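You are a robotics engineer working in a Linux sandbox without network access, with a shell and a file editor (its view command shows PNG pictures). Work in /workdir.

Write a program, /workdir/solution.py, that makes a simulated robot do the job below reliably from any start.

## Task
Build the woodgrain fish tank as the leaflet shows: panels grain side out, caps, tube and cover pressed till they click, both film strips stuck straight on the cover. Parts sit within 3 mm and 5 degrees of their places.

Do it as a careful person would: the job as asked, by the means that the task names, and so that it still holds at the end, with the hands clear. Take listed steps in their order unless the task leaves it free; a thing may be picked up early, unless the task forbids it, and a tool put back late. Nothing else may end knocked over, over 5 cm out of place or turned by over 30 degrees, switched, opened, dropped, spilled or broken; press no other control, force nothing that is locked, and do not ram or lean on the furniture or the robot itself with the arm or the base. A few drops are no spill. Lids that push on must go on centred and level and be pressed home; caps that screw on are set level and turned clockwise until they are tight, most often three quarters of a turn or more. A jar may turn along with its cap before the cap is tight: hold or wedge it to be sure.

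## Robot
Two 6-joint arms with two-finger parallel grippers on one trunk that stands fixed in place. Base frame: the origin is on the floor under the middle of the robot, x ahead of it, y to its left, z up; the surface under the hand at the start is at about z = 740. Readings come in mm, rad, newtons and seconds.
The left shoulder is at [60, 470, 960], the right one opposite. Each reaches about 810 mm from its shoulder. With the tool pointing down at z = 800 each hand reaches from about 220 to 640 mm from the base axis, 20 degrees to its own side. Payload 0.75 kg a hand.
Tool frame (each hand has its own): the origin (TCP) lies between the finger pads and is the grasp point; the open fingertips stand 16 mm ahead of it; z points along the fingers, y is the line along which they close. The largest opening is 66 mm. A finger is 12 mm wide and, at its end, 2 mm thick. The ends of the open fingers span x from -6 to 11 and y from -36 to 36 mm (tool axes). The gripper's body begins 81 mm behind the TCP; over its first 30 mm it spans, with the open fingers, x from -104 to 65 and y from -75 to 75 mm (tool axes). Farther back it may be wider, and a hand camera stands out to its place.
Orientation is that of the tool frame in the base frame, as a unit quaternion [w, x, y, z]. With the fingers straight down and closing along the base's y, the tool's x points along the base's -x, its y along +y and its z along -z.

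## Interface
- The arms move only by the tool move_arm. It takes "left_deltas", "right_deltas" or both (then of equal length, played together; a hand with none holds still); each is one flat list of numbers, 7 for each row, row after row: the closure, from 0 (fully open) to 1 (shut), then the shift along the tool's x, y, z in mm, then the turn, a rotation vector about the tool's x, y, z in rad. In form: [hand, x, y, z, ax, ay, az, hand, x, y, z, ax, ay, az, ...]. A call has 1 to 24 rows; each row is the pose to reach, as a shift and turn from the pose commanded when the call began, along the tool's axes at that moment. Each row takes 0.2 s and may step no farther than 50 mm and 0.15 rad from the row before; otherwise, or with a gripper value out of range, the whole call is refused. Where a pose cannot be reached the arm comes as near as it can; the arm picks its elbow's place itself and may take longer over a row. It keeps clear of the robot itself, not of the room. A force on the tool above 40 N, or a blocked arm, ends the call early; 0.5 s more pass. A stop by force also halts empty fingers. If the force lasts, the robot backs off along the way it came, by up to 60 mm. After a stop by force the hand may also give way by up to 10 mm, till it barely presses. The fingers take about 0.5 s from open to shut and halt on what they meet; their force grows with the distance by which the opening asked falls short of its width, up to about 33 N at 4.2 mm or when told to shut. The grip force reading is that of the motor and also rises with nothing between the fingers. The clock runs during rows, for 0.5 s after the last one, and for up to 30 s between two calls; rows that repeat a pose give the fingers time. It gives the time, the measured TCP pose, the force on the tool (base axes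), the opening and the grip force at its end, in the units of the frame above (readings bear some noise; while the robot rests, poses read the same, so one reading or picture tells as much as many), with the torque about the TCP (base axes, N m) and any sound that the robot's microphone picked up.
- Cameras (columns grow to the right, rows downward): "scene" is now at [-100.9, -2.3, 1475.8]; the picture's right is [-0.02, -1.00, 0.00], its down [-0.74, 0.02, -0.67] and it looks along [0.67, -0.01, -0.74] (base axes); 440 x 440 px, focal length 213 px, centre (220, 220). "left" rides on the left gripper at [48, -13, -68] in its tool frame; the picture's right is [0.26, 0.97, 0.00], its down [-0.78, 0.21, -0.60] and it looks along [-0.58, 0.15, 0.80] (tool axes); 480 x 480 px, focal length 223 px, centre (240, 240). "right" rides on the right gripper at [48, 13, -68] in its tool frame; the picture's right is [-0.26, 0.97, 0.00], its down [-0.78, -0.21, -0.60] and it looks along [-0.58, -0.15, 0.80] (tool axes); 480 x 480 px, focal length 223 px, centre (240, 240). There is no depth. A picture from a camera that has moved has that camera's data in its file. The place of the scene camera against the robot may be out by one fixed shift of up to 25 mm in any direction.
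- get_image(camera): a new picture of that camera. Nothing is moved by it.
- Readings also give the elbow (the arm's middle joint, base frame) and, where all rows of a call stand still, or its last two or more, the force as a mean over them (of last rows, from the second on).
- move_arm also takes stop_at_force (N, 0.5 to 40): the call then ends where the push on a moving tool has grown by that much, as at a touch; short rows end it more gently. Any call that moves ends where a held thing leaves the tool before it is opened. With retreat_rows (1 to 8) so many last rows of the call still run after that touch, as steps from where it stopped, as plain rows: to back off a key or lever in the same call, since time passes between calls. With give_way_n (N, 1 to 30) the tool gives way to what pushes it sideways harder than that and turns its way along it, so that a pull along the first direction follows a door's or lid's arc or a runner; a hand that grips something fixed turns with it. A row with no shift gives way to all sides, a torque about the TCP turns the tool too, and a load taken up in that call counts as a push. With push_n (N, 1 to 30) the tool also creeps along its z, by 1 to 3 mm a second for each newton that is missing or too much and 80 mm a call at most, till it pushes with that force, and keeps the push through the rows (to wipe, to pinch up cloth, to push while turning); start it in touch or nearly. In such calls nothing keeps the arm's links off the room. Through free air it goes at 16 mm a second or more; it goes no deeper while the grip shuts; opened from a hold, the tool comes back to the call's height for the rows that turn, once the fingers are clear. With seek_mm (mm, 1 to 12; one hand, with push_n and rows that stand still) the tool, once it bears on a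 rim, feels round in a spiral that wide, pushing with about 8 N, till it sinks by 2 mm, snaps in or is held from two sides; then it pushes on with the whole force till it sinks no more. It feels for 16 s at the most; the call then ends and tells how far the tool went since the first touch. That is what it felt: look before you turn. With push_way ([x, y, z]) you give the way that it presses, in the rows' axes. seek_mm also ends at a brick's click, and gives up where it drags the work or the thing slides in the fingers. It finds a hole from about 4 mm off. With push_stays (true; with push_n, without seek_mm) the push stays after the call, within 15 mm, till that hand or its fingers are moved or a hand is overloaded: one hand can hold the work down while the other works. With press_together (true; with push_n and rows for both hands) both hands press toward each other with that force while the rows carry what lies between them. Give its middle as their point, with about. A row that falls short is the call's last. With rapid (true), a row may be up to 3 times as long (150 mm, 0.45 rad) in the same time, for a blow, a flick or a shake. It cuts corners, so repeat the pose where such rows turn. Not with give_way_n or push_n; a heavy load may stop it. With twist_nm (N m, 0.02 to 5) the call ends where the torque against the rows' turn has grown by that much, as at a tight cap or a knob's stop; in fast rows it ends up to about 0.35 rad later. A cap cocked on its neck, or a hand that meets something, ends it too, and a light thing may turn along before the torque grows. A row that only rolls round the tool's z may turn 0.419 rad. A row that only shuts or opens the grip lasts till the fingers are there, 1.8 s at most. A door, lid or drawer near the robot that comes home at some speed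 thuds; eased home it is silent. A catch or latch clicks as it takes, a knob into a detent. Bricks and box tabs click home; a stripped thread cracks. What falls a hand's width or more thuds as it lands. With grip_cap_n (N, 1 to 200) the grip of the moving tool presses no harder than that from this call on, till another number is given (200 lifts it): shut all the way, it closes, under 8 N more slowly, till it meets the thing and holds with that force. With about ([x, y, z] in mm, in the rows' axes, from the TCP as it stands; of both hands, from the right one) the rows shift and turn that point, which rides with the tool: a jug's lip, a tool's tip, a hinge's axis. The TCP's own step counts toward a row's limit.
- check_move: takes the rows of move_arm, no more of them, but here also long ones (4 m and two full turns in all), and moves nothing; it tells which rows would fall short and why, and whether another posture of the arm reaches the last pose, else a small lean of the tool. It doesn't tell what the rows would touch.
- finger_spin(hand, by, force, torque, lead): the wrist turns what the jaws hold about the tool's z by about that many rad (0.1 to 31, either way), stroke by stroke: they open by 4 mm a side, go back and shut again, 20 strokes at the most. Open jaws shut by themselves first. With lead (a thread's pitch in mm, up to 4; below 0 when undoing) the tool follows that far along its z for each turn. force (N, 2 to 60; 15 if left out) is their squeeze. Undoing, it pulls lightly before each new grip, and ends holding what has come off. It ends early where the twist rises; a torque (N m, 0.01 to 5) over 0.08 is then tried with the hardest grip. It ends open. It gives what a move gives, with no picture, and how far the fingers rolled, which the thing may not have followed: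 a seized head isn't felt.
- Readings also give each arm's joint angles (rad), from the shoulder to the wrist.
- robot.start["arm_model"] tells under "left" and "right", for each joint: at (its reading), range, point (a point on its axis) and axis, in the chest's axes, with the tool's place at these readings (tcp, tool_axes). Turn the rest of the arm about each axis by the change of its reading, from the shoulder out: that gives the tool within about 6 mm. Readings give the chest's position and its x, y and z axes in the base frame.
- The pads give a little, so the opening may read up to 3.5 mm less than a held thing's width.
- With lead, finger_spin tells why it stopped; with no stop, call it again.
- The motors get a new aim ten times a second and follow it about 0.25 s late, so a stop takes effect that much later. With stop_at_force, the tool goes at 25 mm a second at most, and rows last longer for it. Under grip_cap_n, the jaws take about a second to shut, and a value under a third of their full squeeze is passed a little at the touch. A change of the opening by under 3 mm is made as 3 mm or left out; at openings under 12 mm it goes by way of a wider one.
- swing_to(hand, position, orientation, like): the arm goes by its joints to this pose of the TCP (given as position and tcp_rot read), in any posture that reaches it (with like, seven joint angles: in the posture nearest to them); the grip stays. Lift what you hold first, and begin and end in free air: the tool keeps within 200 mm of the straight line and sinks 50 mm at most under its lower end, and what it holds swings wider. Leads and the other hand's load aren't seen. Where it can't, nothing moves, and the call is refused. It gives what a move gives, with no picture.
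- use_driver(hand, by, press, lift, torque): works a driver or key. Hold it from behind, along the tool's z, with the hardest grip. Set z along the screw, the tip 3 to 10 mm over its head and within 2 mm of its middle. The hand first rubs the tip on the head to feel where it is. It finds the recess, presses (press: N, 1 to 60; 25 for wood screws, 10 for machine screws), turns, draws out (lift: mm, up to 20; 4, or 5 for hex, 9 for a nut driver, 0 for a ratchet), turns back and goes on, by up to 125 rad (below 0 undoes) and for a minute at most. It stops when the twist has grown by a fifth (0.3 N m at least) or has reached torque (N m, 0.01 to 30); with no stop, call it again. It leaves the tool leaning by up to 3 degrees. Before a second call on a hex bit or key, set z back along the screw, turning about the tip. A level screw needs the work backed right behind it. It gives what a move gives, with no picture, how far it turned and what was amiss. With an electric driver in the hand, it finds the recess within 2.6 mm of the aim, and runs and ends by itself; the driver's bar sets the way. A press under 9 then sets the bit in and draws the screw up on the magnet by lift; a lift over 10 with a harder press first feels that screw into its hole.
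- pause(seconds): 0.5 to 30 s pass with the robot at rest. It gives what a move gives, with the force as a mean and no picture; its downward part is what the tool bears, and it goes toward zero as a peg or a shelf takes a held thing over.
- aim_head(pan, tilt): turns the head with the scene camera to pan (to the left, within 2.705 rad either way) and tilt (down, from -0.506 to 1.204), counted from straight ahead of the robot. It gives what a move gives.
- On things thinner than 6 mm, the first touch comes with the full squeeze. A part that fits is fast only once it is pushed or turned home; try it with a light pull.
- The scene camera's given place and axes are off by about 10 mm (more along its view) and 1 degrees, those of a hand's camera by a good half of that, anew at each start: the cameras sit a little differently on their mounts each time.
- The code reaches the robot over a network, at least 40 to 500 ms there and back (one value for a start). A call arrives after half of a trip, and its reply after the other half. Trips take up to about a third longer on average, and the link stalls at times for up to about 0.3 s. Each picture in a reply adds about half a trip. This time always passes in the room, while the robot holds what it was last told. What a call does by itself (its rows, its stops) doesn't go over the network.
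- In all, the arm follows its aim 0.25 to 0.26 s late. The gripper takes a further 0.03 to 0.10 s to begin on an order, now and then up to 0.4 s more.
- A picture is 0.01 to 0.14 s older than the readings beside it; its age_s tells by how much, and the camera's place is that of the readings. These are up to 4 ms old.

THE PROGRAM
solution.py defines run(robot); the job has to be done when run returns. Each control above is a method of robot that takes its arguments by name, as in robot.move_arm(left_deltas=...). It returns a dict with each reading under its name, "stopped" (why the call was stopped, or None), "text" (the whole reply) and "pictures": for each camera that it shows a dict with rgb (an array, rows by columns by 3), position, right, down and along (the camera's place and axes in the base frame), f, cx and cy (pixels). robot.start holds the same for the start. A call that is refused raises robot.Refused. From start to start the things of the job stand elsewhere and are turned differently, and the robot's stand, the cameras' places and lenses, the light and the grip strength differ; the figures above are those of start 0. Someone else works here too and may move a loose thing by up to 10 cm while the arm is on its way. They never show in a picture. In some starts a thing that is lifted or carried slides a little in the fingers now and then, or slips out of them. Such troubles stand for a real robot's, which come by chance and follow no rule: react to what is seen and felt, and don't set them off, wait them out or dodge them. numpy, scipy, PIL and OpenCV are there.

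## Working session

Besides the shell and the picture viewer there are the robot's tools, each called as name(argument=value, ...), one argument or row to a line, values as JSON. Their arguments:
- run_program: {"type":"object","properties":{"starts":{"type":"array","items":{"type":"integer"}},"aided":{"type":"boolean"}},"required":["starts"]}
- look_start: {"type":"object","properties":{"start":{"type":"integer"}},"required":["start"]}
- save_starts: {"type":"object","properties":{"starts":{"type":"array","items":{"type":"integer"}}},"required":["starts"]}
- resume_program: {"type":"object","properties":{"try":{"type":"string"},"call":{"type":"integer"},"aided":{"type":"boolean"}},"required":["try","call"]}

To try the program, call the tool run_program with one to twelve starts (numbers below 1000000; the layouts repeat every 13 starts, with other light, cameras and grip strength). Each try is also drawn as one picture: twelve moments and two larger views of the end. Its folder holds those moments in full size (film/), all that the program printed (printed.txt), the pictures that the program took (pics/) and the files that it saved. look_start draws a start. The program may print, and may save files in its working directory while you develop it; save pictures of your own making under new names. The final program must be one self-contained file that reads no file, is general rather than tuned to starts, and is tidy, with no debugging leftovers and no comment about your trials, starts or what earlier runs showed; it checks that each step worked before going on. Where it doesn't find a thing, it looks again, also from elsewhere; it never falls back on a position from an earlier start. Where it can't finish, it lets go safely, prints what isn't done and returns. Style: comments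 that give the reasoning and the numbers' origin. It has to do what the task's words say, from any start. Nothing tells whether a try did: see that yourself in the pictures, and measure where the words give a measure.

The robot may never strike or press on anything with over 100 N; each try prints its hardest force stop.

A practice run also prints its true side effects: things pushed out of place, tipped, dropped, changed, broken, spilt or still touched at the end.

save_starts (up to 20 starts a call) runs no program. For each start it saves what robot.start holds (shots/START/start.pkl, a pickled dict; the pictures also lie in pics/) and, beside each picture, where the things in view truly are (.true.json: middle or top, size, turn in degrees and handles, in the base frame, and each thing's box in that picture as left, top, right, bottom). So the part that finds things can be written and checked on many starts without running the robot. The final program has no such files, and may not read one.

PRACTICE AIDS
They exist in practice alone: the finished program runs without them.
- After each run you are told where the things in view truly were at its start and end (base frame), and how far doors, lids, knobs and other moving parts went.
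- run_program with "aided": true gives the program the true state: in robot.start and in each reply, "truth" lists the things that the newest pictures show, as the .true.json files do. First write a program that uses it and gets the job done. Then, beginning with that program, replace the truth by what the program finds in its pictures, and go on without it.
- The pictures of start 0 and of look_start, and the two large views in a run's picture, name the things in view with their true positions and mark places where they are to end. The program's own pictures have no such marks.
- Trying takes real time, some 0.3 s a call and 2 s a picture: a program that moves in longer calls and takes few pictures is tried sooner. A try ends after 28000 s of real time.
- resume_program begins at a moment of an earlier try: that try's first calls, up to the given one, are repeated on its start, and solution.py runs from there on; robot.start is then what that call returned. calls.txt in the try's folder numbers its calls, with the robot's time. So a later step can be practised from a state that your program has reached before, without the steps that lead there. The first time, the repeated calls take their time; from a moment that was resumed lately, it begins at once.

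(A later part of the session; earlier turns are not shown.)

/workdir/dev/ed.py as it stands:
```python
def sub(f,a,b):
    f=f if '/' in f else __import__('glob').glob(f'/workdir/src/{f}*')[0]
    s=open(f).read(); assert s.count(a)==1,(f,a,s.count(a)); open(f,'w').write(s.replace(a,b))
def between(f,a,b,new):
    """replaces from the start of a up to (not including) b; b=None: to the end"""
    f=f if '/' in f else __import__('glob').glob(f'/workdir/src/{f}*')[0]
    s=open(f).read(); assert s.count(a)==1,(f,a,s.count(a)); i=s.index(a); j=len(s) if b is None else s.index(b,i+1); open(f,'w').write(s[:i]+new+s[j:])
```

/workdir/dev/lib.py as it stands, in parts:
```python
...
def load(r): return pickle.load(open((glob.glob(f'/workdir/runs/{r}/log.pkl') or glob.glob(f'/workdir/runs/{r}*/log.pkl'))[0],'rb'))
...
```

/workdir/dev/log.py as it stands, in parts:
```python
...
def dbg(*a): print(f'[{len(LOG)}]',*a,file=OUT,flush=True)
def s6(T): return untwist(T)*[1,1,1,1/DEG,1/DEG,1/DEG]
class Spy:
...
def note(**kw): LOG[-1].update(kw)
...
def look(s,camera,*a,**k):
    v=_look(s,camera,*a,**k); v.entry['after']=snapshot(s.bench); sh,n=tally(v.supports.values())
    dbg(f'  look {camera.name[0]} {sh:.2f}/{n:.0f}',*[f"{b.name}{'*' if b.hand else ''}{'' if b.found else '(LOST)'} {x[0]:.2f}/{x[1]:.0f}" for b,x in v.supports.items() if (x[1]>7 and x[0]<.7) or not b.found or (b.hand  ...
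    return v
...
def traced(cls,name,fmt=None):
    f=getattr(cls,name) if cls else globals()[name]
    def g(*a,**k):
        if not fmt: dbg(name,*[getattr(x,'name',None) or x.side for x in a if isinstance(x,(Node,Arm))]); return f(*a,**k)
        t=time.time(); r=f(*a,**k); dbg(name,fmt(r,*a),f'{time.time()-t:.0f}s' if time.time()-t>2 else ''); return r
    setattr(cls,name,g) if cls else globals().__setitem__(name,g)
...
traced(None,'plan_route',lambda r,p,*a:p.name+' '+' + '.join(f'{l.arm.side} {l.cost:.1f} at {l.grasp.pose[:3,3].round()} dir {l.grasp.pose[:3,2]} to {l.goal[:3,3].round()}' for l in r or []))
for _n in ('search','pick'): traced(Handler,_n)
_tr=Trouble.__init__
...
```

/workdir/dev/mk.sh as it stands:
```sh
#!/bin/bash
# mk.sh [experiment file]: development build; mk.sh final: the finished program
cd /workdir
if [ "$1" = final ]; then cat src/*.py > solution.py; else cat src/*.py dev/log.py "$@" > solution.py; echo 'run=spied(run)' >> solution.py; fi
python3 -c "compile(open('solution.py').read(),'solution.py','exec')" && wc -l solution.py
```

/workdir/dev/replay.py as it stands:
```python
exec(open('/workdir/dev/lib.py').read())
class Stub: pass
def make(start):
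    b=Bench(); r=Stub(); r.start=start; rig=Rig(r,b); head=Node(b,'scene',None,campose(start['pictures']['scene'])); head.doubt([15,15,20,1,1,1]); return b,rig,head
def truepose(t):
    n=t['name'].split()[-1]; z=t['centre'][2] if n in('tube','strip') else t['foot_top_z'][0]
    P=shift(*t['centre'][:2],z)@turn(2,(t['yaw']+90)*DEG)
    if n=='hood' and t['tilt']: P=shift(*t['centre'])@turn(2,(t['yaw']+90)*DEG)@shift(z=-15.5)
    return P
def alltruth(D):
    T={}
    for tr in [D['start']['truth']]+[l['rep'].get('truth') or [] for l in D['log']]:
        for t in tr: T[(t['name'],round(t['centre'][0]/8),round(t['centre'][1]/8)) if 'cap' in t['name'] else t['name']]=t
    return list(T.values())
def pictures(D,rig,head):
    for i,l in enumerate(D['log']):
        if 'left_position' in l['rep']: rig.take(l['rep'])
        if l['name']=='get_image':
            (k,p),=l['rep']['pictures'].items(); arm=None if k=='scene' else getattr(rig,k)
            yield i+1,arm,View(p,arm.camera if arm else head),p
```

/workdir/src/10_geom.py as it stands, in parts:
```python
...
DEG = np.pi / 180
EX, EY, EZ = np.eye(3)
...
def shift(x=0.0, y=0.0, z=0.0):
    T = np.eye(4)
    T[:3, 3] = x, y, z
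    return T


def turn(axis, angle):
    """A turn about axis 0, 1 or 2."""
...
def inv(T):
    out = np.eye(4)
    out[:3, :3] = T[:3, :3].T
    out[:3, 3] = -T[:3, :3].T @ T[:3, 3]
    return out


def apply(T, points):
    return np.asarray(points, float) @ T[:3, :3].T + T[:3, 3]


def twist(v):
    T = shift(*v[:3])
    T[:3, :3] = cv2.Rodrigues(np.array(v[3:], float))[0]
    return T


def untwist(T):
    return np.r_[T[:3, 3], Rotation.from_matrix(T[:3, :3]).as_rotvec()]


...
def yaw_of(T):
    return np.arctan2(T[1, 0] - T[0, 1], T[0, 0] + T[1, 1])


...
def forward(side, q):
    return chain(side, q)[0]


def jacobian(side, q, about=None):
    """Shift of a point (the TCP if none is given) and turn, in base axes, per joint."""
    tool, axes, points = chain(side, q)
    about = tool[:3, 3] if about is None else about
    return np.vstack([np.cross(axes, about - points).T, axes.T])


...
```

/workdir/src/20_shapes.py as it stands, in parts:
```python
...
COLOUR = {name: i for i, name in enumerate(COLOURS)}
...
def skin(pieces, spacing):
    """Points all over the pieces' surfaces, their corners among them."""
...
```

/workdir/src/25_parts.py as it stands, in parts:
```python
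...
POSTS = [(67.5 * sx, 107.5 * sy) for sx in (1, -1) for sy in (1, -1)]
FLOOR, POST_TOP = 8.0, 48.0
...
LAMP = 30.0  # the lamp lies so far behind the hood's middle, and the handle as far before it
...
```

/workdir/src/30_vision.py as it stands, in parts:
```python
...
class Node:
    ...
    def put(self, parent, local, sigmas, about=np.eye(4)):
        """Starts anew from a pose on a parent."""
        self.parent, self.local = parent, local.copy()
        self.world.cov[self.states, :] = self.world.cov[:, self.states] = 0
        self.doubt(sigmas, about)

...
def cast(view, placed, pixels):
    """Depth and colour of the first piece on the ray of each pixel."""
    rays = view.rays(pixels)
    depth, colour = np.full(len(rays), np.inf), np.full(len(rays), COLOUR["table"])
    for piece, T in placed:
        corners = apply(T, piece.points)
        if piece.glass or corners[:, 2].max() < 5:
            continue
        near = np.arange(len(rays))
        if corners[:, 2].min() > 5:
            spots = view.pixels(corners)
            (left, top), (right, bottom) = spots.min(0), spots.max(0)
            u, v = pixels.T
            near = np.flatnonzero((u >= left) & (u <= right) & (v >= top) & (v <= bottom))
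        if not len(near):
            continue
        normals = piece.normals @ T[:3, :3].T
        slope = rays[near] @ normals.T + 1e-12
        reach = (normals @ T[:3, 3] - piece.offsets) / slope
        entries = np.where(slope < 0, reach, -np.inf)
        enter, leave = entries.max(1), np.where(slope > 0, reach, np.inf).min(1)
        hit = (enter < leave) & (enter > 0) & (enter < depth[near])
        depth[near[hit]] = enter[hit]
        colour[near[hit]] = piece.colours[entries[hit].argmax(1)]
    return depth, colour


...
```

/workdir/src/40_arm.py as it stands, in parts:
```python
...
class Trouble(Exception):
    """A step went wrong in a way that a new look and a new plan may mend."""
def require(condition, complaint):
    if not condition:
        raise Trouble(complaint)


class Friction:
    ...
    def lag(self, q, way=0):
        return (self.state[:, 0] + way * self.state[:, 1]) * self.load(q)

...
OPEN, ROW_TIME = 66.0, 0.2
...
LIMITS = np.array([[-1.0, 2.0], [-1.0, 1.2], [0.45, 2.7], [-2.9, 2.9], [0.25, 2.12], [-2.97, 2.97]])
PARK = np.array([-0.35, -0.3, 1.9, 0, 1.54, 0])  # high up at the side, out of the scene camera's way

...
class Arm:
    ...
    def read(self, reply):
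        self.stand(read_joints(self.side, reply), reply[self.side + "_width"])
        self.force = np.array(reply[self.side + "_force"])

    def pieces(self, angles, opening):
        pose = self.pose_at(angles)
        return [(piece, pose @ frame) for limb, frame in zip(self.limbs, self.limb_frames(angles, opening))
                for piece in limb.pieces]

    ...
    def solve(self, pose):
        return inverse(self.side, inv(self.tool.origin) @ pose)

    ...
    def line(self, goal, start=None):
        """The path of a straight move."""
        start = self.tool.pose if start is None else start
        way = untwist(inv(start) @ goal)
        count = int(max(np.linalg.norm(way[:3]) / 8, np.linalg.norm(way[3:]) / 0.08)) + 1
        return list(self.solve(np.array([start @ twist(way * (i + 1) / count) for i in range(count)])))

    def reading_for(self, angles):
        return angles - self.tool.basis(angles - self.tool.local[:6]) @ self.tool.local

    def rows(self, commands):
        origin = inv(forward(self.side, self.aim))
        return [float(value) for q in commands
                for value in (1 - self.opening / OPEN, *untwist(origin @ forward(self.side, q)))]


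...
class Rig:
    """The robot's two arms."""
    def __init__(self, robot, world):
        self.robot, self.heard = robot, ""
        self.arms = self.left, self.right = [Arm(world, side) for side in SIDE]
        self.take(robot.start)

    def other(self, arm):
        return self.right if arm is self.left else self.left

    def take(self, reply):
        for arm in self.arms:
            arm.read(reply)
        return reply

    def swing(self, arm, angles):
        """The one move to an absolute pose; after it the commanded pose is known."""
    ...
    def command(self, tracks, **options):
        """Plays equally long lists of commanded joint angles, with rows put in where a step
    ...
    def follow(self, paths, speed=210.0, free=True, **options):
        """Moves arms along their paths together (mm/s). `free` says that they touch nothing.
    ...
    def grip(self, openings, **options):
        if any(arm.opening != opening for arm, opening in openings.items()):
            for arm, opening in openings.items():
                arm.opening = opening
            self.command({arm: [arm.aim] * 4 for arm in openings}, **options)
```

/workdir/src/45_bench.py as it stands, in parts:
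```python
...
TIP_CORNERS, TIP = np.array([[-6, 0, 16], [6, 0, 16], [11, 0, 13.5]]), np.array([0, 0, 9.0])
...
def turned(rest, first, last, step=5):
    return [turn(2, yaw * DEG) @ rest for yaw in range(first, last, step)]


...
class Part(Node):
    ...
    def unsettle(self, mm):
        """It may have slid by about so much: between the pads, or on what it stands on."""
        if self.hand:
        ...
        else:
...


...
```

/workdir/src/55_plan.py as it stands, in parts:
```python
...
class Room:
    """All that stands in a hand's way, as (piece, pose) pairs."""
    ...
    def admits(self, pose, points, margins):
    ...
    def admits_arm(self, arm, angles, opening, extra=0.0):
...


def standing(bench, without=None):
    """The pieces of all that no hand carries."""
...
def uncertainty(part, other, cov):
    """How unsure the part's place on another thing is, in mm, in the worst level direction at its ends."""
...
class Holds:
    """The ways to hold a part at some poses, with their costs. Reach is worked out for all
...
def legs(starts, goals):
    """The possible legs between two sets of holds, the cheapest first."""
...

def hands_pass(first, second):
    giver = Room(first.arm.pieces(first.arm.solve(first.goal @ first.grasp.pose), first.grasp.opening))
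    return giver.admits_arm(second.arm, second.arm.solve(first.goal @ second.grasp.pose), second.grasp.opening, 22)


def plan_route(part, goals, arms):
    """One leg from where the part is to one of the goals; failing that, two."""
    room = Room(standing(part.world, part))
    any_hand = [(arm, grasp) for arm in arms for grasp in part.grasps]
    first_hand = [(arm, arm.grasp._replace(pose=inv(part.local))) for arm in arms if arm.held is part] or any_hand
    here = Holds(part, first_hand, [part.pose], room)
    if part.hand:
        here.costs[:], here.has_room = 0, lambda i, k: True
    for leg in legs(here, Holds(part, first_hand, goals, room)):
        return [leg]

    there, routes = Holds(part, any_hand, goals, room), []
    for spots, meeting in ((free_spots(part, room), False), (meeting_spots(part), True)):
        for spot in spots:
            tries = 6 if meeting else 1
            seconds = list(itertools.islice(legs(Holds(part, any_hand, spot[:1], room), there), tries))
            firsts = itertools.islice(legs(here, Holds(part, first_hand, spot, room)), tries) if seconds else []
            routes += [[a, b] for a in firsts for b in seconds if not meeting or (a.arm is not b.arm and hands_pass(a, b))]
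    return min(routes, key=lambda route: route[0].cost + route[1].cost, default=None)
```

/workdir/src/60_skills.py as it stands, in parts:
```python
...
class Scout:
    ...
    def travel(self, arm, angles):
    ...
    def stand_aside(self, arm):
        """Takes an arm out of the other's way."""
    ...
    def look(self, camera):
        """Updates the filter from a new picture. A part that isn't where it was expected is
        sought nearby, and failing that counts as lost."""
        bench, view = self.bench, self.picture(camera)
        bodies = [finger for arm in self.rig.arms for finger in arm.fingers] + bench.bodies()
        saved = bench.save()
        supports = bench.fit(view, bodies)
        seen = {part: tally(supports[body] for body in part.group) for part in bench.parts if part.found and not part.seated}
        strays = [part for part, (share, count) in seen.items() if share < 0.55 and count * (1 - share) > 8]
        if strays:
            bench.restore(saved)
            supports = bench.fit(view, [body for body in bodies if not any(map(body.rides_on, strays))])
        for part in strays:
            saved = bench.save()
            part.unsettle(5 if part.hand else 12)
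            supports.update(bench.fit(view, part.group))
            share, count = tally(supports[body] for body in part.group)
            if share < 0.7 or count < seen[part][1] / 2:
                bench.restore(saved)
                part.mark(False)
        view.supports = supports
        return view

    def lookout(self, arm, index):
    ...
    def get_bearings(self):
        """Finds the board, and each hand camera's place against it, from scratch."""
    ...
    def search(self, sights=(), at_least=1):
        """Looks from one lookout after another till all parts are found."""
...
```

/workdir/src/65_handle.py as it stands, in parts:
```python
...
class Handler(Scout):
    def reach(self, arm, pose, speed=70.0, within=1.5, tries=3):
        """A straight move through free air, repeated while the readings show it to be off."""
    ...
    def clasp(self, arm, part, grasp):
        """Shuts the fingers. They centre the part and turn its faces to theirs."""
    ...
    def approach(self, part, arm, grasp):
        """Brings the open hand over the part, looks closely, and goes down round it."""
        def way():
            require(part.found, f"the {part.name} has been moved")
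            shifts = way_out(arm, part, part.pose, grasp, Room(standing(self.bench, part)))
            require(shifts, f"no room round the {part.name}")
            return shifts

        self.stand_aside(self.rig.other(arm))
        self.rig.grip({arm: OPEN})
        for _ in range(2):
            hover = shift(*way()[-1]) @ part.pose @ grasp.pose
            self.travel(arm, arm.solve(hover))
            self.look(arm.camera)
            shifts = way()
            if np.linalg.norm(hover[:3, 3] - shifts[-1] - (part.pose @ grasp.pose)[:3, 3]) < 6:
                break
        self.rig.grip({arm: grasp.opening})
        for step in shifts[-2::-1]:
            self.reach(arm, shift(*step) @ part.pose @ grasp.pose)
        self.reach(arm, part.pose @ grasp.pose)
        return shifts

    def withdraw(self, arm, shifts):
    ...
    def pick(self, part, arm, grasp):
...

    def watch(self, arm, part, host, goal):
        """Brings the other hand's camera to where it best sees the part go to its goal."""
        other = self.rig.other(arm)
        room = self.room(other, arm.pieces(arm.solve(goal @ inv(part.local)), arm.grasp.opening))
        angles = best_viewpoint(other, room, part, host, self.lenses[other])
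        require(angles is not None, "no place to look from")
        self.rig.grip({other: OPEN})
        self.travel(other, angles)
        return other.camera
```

View /workdir/v/a.png

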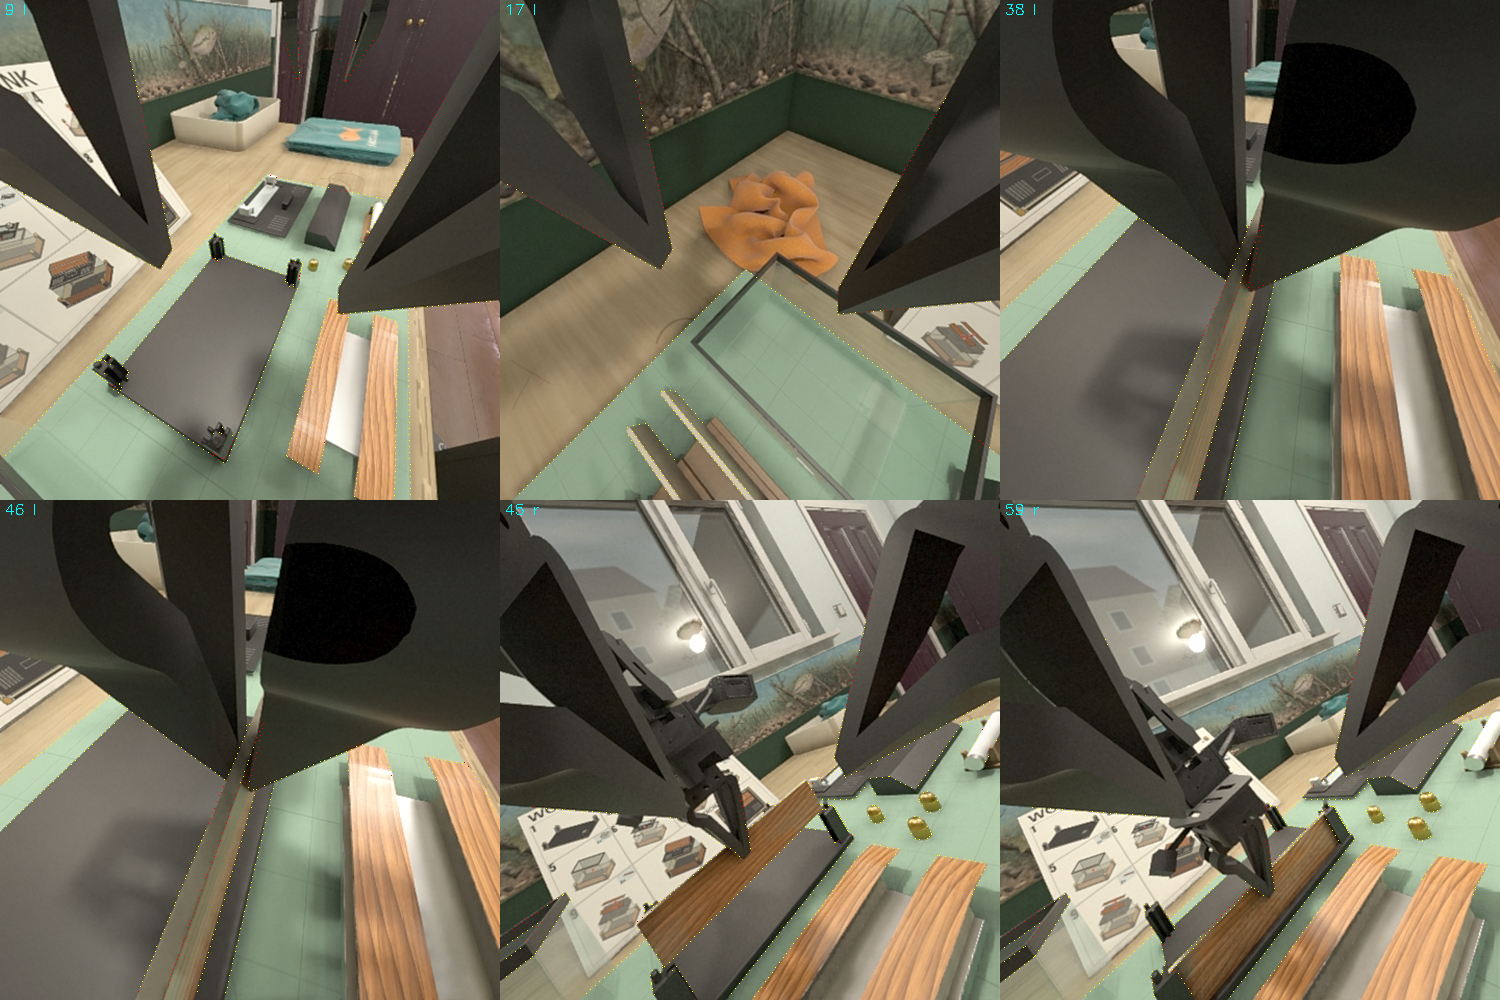

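```bash
cd /workdir && cat > t2.py <<'EOF'
exec(open('/workdir/dev/lib.py').read())
D=load('011_start12'); X=[];Y=[]
for l in D['log']:
    if 'aim' in l:
        r=l['rep']; X.append(l['aim']-l['q']); Y.append(-(jacobian('right',l['q'])*np.r_[[1e-3]*3,[1]*3][:,None]).T@np.r_[r['right_force'],r['right_ft_torque']])
X,Y=np.array(X),np.array(Y); ok=abs(X).max(1)>1e-4; X,Y=X[ok],Y[ok]
for j in range(6): p=np.polyfit(X[:,j],Y[:,j],1); print(j,p,np.ptp(X[:,j])*1e3,np.corrcoef(X[:,j],Y[:,j])[0,1].round(3))
print(np.c_[X*1e3,Y][::3])
EOF
python3 t2.py
```

```text
0 [67.41 -0.02] 2.395573129255757 0.476
1 [336.16   2.28] 26.345233285994475 0.988
2 [-137.49    0.56] 2.502955457906131 -0.386
3 [-111.6    -0.22] 0.9077110696932784 -0.702
4 [112.87   0.69] 23.95172949754376 0.993
5 [-12.48  -0.04] 1.0395454699887938 -0.338
[[ -2.88  -5.24   1.73  -1.41  -5.34  -1.07  -0.22   0.51   0.26  -0.09  -0.07  -0.04]
 [ -1.68  -2.76   1.01  -1.23  -7.62  -0.52  -0.08   0.96   0.53  -0.06  -0.03  -0.02]
 [ -0.59   1.48   0.34  -1.83 -12.29  -1.07   0.02   3.68   0.99  -0.04  -0.58  -0.03]]
```

```bash
cd /workdir && python3 - <<'EOF'
exec(open('dev/ed.py').read())
sub('30','np.full(len(rays), COLOUR["table"])','np.full(len(rays), COLOUR["unknown"])')
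sub('60','''        strays = [part for part, (share, count) in seen.items() if share < 0.55 and count * (1 - share) > 8]
''','''        strays = [part for part, (share, count) in seen.items() if share < 0.5 and count * (1 - share) > 7 + part.radius / 6]
''')
sub('40','''        for arm in self.arms:
            arm.read(reply)
        return reply
''','''        for arm in self.arms:
            arm.read(reply)
        self.clicks += "click" in reply["text"]
        return reply
''')
sub('40','self.robot, self.heard = robot, ""','self.robot, self.clicks = robot, 0')
sub('40','''    def rows(self, commands):''','''    def pushing(self, pose, force):
        """The command that bends the joints' springs so far that the hand, held at the pose, exerts the force."""
        q = self.reading_for(self.solve(pose))
        torques = force @ jacobian(self.side, q, apply(forward(self.side, q), TIP))[:3] / 1000
        return q + self.friction.lag(q, np.clip(torques / 0.2, -1, 1)) + torques / STIFFNESS

    def rows(self, commands):''')
sub('40','''PARK = np.array''','''STIFFNESS = np.array([100, 350, 350, 60, 115, 30])  # N m / rad: read torque against command less reading
PARK = np.array''')
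between('55','def hands_pass','def plan_route','''def hands_pass(first, second, rise):
    """Whether the taking hand can come down beside the giving one, and that one then go up."""
    def angles(leg, z):
        return leg.arm.solve(shift(z=z) @ first.goal @ leg.grasp.pose)

    return all(Room(first.arm.pieces(angles(first, a), first.grasp.opening)).admits_arm(second.arm, angles(second, b), 40, 20)
               for a, b in ((0, 0), (0, rise), (rise, 0)))


''')
sub('55','''            routes += [[a, b] for a in firsts for b in seconds if not meeting or (a.arm is not b.arm and hands_pass(a, b))]
''','''            routes += [[a, b] for a in firsts for b in seconds
                       if not meeting or (a.arm is not b.arm and hands_pass(a, b, part.rise))]
''')
sub('65','''        self.stand_aside(self.rig.other(arm))
        self.rig.grip({arm: OPEN})
''','''        if not part.hand:
            self.stand_aside(self.rig.other(arm))
        self.rig.grip({arm: OPEN})
''')
sub('65','''    def watch(self''','''    def let_go(self, arm, parent, local, sigmas):
        """Opens the hand, which leaves the part at about that pose on the parent, and takes it away upward."""
        part, arm.held = arm.held, None
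        self.rig.grip({arm: arm.grasp.opening})
        part.put(parent, local, sigmas, inv(local) @ shift(*local[:3, 3]))
        self.withdraw(arm, [45 * EZ])

    def set_down(self, arm, goal):
        part, board = arm.held, self.bench.board
        self.travel(arm, arm.solve(shift(z=part.rise) @ goal @ inv(part.local)))
        self.look(arm.camera)
        self.reach(arm, shift(z=6) @ goal @ inv(part.local))
        self.rig.follow({arm: arm.line(shift(z=-1.5) @ goal @ inv(part.local))}, 20, free=False)
        self.let_go(arm, board, inv(board.pose) @ goal, [3, 3, 0.5, 0.3, 0.3, 3])
        self.look(arm.camera)

    def hand_over(self, first, second):
        giver, taker, part = first.arm, second.arm, first.arm.held
        self.travel(giver, giver.solve(first.goal @ inv(part.local)))
        shifts = self.approach(part, taker, second.grasp)
        if self.clasp(taker, part, second.grasp):
            giver.held = None
            self.rig.grip({giver: giver.grasp.opening})
            part.unsettle(2)
        self.withdraw(giver if taker.held else taker, shifts)
        require(taker.held, f"the other hand missed the {part.name}")
        self.stand_aside(giver)

    def slide(self, part, leg):
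        """Drags a thing that is too heavy to lift by a corner."""
        arm, board = leg.arm, self.bench.board
        shifts = self.approach(part, arm, leg.grasp)
        if not self.clasp(arm, part, leg.grasp):
            self.withdraw(arm, shifts)
            raise Trouble(f"missed the {part.name}")
        level = inv(board.pose) @ part.pose
        level = board.pose @ shift(*level[:2, 3]) @ turn(2, yaw_of(level))
        start = arm.tool.pose
        self.rig.follow({arm: arm.line(shift(z=1) @ leg.goal @ inv(level) @ start)}, 40, free=False)
        level = inv(board.pose) @ arm.tool.pose @ inv(start) @ level
        self.let_go(arm, board, shift(*level[:2, 3]) @ turn(2, yaw_of(level)), [8, 8, 0.3, 0.1, 0.1, 5])
        self.rig.grip({arm: OPEN})
        self.travel(arm, self.lookout(arm, 1))
        self.look(arm.camera)

    def watch(self''')
sub('dev/log.py','''for _n in ('search','pick'): traced(Handler,_n)''','''for _n in ('search','pick','slide','hand_over','set_down','insert'): traced(Builder,_n)
_cm=Rig.command
def cm(s,tracks,**k): r=_cm(s,tracks,**k); note(aims={a.side:(a.aim,a.tool.joints) for a in tracks}); return r
Rig.command=cm
traced(Builder,'clasp',lambda r,s,a,p,g:f'{r} width {a.width} off {s6(p.local@g.pose)}')''')
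EOF
cat > src/70_build.py <<'EOF'
# ----------------------------------------------------------------------------
# Fitting parts into their seats
# ----------------------------------------------------------------------------

# A part's place: its pose on the host, how far above that it begins to enter, its play
# once it is in, and whether it has to be pressed till it clicks.
Seat = collections.namedtuple("Seat", "host pose entry play clicks")


class Builder(Handler):
    def stations(self):
        """Places to which the plinth can be slid, the best first. The arms' reaches overlap
        only near the robot and its middle line."""
        bench, plinth = self.bench, self.bench.plinth
        room, rim = Room(standing(bench, plinth)), plinth.skin[plinth.skin[:, 2] > 7]
        middle = 15 - bench.board.pose[1, 3]
        for x, y in sorted(itertools.product(range(0, 76, 15), range(-45, 76, 15)), key=lambda at: np.hypot(1.3 * at[0], at[1])):
            goal = bench.board.pose @ shift(20 + x, middle + y)
            way = untwist(inv(plinth.pose) @ goal)
            if all(room.admits(plinth.pose @ twist(way * share), rim, 5 * share) for share in np.linspace(1, 0.2, 9)):
                yield goal

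    def shift_plinth(self, goal):
        plinth = self.bench.plinth
        for _ in range(4):
            way = untwist(inv(plinth.pose) @ goal)
            if np.linalg.norm(way * [1, 1, 0, 0, 0, 150]) < 10:
                return
            hands = [(arm, grasp._replace(pose=inv(plinth.pose) @ part.pose @ grasp.pose))
                     for arm in self.rig.arms for part in plinth.group for grasp in part.grasps]
            room = Room(standing(self.bench))
            here = Holds(plinth, hands, [plinth.pose], room)
            options = (leg for share in (1, 0.5) for leg in legs(here, Holds(plinth, hands, [plinth.pose @ twist(way * share)], room)))
            leg = next(options, None)
            require(leg, "no hand can take hold of the plinth")
            self.slide(plinth, leg)

    def goals(self, part, seat):
        pose = seat.host.pose @ seat.pose
        return [pose @ spin for spin in turned(np.eye(4), 0, 360, 15)] if part.small else [pose]

    def best_route(self, parts, seat):
        routes = [(part, plan_route(part, self.goals(part, seat), self.rig.arms)) for part in parts]
        return min(((part, route) for part, route in routes if route),
                   key=lambda option: sum(leg.cost + 2 for leg in option[1]), default=(None, None))

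    def install(self, parts, seat):
        for _ in range(8):
            if not all(part.found for part in self.bench.parts):
                self.search()
            loose = [part for part in parts if part.hand] or [part for part in parts if part.found and not part.seated]
            part, route = self.best_route(loose, seat)
            require(route, "no route")
            leg = route[0]
            if not part.hand:
                self.pick(part, leg.arm, leg.grasp)
            elif len(route) == 1:
                return self.insert(leg.arm, seat._replace(pose=inv(seat.host.pose) @ leg.goal))
            elif leg.goal[2, 3] > 850:
                self.hand_over(*route)
            else:
                self.set_down(leg.arm, leg.goal)

    def insert(self, arm, seat):
        part, rig = arm.held, self.rig

        def tool(z):
            return seat.host.pose @ seat.pose @ shift(z=z) @ inv(part.local)

        def err():
            return s6(inv(seat.host.pose @ seat.pose) @ part.pose)

        self.travel(arm, arm.solve(tool(part.rise)))
        self.look(arm.camera)
        camera = self.watch(arm, part, seat.host, seat.host.pose @ seat.pose)
        self.look(camera)
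        self.reach(arm, tool(seat.entry + 5), 40, 1.0)
        self.look(arm.camera)
        self.look(camera)
        self.reach(arm, tool(seat.entry + 3), 40, 0.7)
        dbg('above', err(), round(uncertainty(part, seat.host, self.bench.cov), 2))
        for z in sorted({max(seat.entry - 8, 0), 0}, reverse=True):
            rig.follow({arm: arm.line(tool(z))}, 30, free=False)
            e = err(); part.unsettle(0.5); self.look(camera); dbg(z, e, err(), arm.force)
        clicks = rig.clicks
        for force in (5, 10, 15, 20, 25, 30) if seat.clicks else (4,):
            rig.command({arm: [arm.pushing(tool(err()[2]), -force * EZ)] * 3})
            dbg('press', force, err(), arm.force)
            if rig.clicks > clicks:
                break
        rig.command({arm: [arm.pushing(arm.tool.pose, 0 * EZ)] * 2})
        part.unsettle(1); self.look(camera); dbg('after', err())
        part.seated = True
        self.let_go(arm, seat.host, seat.pose, [seat.play, seat.play, 2, 1, 1, 0.5])
        self.bench.plinth.unsettle(0.5)
        self.look(camera); dbg('seated', err())


def steps(bench):
    """The leaflet's steps 2 to 8: what is to be done, the parts that can serve, and the seat."""
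    plinth, (x, y) = bench.plinth, POSTS[0]
    for name, parts, yaw, out in (("back", bench.panels[2:], 180, x), ("front", bench.panels[2:], 0, x),
                                  ("right", bench.panels[:2], 90, y), ("left", bench.panels[:2], -90, y)):
        yield f"the {name} panel", parts, Seat(plinth, turn(2, yaw * DEG) @ shift(-out, 0, FLOOR), 40, 0.7, False)
    for name, post in zip(("back left", "back right", "front left", "front right"), POSTS):
        yield f"the {name} cap", bench.caps, Seat(plinth, shift(*post, POST_TOP), 8, 0.3, True)
    yield "the tank", [bench.tank], Seat(plinth, shift(z=FLOOR), 42, 1, False)
    yield "the hood", [bench.hood], Seat(bench.tank, shift(z=116), 4, 0.7, False)
    yield "the tube", [bench.tube], Seat(bench.hood, shift(LAMP, 0, 20), 19, 1, True)
    yield "the cover", [bench.cover], Seat(bench.hood, shift(LAMP, 0, 9), 23, 0.7, True)


EOF
cat > exp/e3.py <<'EOF'
def run(robot):
    h=Builder(robot); b,rig=h.bench,h.rig
    h.get_bearings()
    h.shift_plinth(next(h.stations())); dbg('plinth',s6(b.plinth.pose))
    for name,parts,seat in steps(b):
        dbg('=====',name); h.install(parts,seat)
EOF
dev/mk.sh exp/e3.py
```

```text
1885 solution.py
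```

run_program(
  starts=[2,7],
  aided=true,
)

```text
start 2: the program ran to its end; ended at 234 s after 107 calls; force stops 0; side effects: none; picture: runs/013_start2/film.png
truly, at the start (base frame, mm): fish tank plinth middle [500.0, 50.0, 777.0], turned -90.0 degrees; long woodgrain panel middle [394.0, 330.0, 777.0], turned -90.0 degrees; long woodgrain panel middle [432.0, 330.0, 777.0], turned -90.0 degrees; short woodgrain panel middle [318.0, 330.0, 777.0], turned -90.0 degrees; short woodgrain panel middle [356.0, 330.0, 777.0], turned -90.0 degrees; small clear tank middle [537.0, 320.0, 809.0], turned -90.0 degrees; small tank hood middle [540.0, -250.0, 764.0], turned -90.0 degrees; small woodgrain film strip middle [310.0, 50.0, 772.0], turned -90.0 degrees; small woodgrain film strip middle [365.0, 50.0, 772.0], turned -90.0 degrees; corner cap middle [366.0, 191.0, 758.0], turned 52.0 degrees; corner cap middle [359.0, -83.0, 758.0], turned 98.0 degrees; corner cap middle [415.0, -102.0, 758.0], turned -90.0 degrees; corner cap middle [364.0, -127.0, 758.0], turned 159.0 degrees; lamp tube middle [335.0, -250.0, 768.0], turned -90.0 degrees; light cover middle [417.0, -250.0, 764.0], turned -90.0 degrees; waxed film block middle [338.0, 50.0, 761.0], turned -90.0 degrees
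truly, at the end (base frame, mm): fish tank plinth middle [470.0, 37.0, 777.0], turned -87.0 degrees; long woodgrain panel middle [536.0, 40.0, 777.0], turned 93.0 degrees; long woodgrain panel middle [432.0, 330.0, 777.0], turned -90.0 degrees; short woodgrain panel middle [318.0, 330.0, 777.0], turned -90.0 degrees; short woodgrain panel middle [356.0, 330.0, 777.0], turned -90.0 degrees; small clear tank middle [537.0, 320.0, 809.0], turned -90.0 degrees; small tank hood middle [540.0, -250.0, 764.0], turned -90.0 degrees; small woodgrain film strip middle [310.0, 50.0, 772.0], turned -90.0 degrees; small woodgrain film strip middle [365.0, 50.0, 772.0], turned -90.0 degrees; corner cap middle [366.0, 191.0, 758.0], turned 52.0 degrees; corner cap middle [359.0, -83.0, 758.0], turned 98.0 degrees; corner cap middle [415.0, -102.0, 758.0], turned -90.0 degrees; corner cap middle [364.0, -127.0, 758.0], turned 159.0 degrees; lamp tube middle [335.0, -250.0, 768.0], turned -90.0 degrees; light cover middle [417.0, -250.0, 764.0], turned -90.0 degrees; green project board middle [445.0, 50.0, 744.0], turned -90.0 degrees
ok
    seen = {part: tally(supports[body] for body in part.group) for part in bench.parts if part.found and not part.seated}
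                  ~~~~~^^^^^^^^^^^^^^^^^^^^^^^^^^^^^^^^^^^^^^^
  File "solution.py", line 1223, in tally
    shares, counts = np.array([(0, 0), *supports], float).T
                              ^^^^^^^^^^^^^^^^^^^
  File "solution.py", line 1521, in <genexpr>
    seen = {part: tally(supports[body] for body in part.group) for part in bench.parts if part.found and not part.seated}
                        ~~~~~~~~^^^^^^
KeyError: <<run_path>.Part object at 0x7ff4fe314e90>

calls 107 pics 31 real 186 in calls 163

start 7: the program ran to its end; ended at 212 s after 109 calls; force stops 0; side effects: none; picture: runs/013_start7/film.png
truly, at the start (base frame, mm): fish tank plinth middle [531.0, 50.0, 777.0], turned -94.0 degrees; long woodgrain panel middle [394.0, 330.0, 777.0], turned -90.0 degrees; long woodgrain panel middle [432.0, 330.0, 777.0], turned -90.0 degrees; short woodgrain panel middle [318.0, 330.0, 777.0], turned -90.0 degrees; short woodgrain panel middle [356.0, 330.0, 777.0], turned -90.0 degrees; small clear tank middle [537.0, 320.0, 809.0], turned -90.0 degrees; small tank hood middle [572.0, -307.0, 764.0], turned -83.0 degrees; small woodgrain film strip middle [310.0, 50.0, 772.0], turned -90.0 degrees; small woodgrain film strip middle [365.0, 50.0, 772.0], turned -90.0 degrees; corner cap middle [276.0, -162.0, 758.0], turned -51.0 degrees; corner cap middle [478.0, -156.0, 758.0], turned 42.0 degrees; corner cap middle [544.0, -163.0, 758.0], turned 115.0 degrees; corner cap middle [501.0, -98.0, 758.0], turned -176.0 degrees; lamp tube middle [335.0, -250.0, 768.0], turned -90.0 degrees; light cover middle [417.0, -250.0, 764.0], turned -90.0 degrees; waxed film block middle [338.0, 50.0, 761.0], turned -90.0 degrees
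truly, at the end (base frame, mm): fish tank plinth middle [471.0, 37.0, 777.0], turned -86.0 degrees; long woodgrain panel middle [538.0, 41.0, 777.0], turned 93.0 degrees; long woodgrain panel middle [432.0, 330.0, 777.0], turned -90.0 degrees; short woodgrain panel middle [318.0, 330.0, 777.0], turned -90.0 degrees; short woodgrain panel middle [356.0, 330.0, 777.0], turned -90.0 degrees; small clear tank middle [537.0, 320.0, 809.0], turned -90.0 degrees; small tank hood middle [572.0, -307.0, 764.0], turned -83.0 degrees; small woodgrain film strip middle [310.0, 50.0, 772.0], turned -90.0 degrees; small woodgrain film strip middle [365.0, 50.0, 772.0], turned -90.0 degrees; corner cap middle [501.0, -98.0, 758.0], turned -176.0 degrees; lamp tube middle [335.0, -250.0, 768.0], turned -90.0 degrees; light cover middle [417.0, -250.0, 764.0], turned -90.0 degrees; green project board middle [445.0, 50.0, 744.0], turned -90.0 degrees; waxed film block middle [338.0, 50.0, 761.0], turned -90.0 degrees; woodgrain fish tank leaflet middle [757.0, 101.0, 873.0], turned -88.0 degrees; wooden tube rest middle [335.0, -250.0, 761.0], turned -90.0 degrees
ok
    seen = {part: tally(supports[body] for body in part.group) for part in bench.parts if part.found and not part.seated}
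                  ~~~~~^^^^^^^^^^^^^^^^^^^^^^^^^^^^^^^^^^^^^^^
  File "solution.py", line 1223, in tally
    shares, counts = np.array([(0, 0), *supports], float).T
                              ^^^^^^^^^^^^^^^^^^^
  File "solution.py", line 1521, in <genexpr>
    seen = {part: tally(supports[body] for body in part.group) for part in bench.parts if part.found and not part.seated}
                        ~~~~~~~~^^^^^^
KeyError: <<run_path>.Part object at 0x7f61ecb08e90>

calls 109 pics 31 real 171 in calls 149
```

```bash
cd /workdir
tail -n +20 runs/013_start2/dbg.txt | grep -v -e '^ ' | cut -c1-170; grep -e slide -e plinth -e LOST runs/013_start7/dbg.txt | cut -c1-170
```

```text
[29] find cap True [-79. 141.   0.   0.  -0.  -2.] 
[29] slide plinth
[31]   look l 0.95/569 long panel 0.60/43
[35] clasp True width 17.7 off [ 0.6  0.  -1.1 -0.   0.   0. ] 
[41]   look l 0.96/714
[41] slide plinth
[43]   look l 0.90/707
[46] clasp True width 17.7 off [-0.   0.   0.2  0.   0.2  0. ] 
[52]   look l 0.96/708
[52] slide plinth
[54]   look l 0.91/715
[57] clasp True width 17.7 off [ 0.3  0.  -0.3  0.   0.1  0. ] 
[63]   look l 0.96/721
[63] slide plinth
[65]   look l 0.91/716
[69] clasp True width 17.7 off [0.7 0.  0.3 0.  0.3 0. ] 
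[75]   look l 0.96/717
[75] plinth [466.2  34.8 747.6   0.    0.1   2.1]
[75] ===== the back panel
[75] plan_route long panel left 0.7 at [  0. -20.  36.] dir [ 0.   0.5 -0.9] to [534.  37. 755.] 
[75] plan_route long panel left 1.9 at [  0. -61.  36.] dir [ 0.   0.1 -1. ] to [534.  37. 755.] 
[75] pick long panel left
[78]   look l 0.96/508
[81] clasp True width 2.7 off [-0.7  0.  -0.3  0.  -0.3  0. ] 
[83]   look l 0.87/425 finger* 0.24/33 long panel* 0.97/71
[83] plan_route long panel left 0.5 at [  0. -20.  36.] dir [-0.   0.5 -0.9] to [534.  37. 755.] 
[83] insert left
[87]   look l 0.88/356 finger* 0.55/33 long panel*(LOST) 0.52/44
[89]   look r 0.90/449
[93]   look l 0.82/345 finger* 0.64/55 finger* 0.57/30
[94]   look r 0.88/446 finger* 0.67/9 finger* 0.10/10
[97] above [ 0.5 -0.7 40.7 -0.1 -0.  -0.1] 1.58
[99]   look r 0.95/443
[99] 32 [-0.1 -0.3 33.3  0.1  0.1 -0.1] [ 0.  -0.2 32.9  0.   0.  -0.2] [-2.3  1.7 -1.6]
[101]   look r 0.88/419 finger* 0.50/12
[101] 0 [-0.4 -0.3  1.1  0.  -0.   0.1] [-0.3 -0.1  0.7 -0.  -0.1  0. ] [ 3.3 -2.2 -0.7]
[102] press 4 [-0.  -1.3 -1.4 -0.1 -0.1  0.2] [ 4.9 -2.8 10.1]
[104]   look r 0.88/422 finger* 0.50/14
[104] after [-0.4 -1.1 -1.1 -0.1 -0.1  0.2]
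[107] Traceback (most recent call last):
KeyError: <<run_path>.Part object at 0x7ff4fe314e90>

[3] find plinth True [91.  1. -3. -1.  0. -3.] 
[17]   look l 0.95/312 plinth 0.48/21
[29] slide plinth
[41] slide plinth
[53] slide plinth
[65] slide plinth
[76] plinth [473.6  36.  748.7   0.1   0.    3.7]
[90]   look l 0.85/294 hood 0.62/8 long panel*(LOST) 0.00/35
[95]   look l 0.71/280 finger* 0.50/26 plinth 0.56/112
```

```bash
cd /workdir && ls . src dev exp bak && wc -l src/*.py
```

```text
.:
bak
dev
exp
pics
runs
shots
solution.py
src
start0
t.py
t2.py
tr.py
v

bak:
01.tgz

dev:
an.py
ba10.pkl
ba2.pkl
ba3.pkl
base0.py
base1.py
bundle.py
cal.py
cal10.pkl
cal2.pkl
cal3.pkl
ed.py
fake.py
fingers.py
hid.py
layouts.py
lib.py
lm.py
log.py
mk.sh
mont.py
ortho.py
ov.py
parts_D.py
pm.py
replay.py
setd.py
sf.py
sw.py
t_find.py
truths.pkl
views.pkl
views.py
zm.py

exp:
e1.py
e2.py
e3.py

src:
10_geom.py
20_shapes.py
25_parts.py
30_vision.py
40_arm.py
45_bench.py
50_find.py
55_plan.py
60_skills.py
65_handle.py
70_build.py
  147 src/10_geom.py
   72 src/20_shapes.py
  132 src/25_parts.py
  373 src/30_vision.py
  216 src/40_arm.py
  148 src/45_bench.py
  175 src/50_find.py
  208 src/55_plan.py
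  117 src/60_skills.py
  117 src/65_handle.py
  112 src/70_build.py
 1817 total
```

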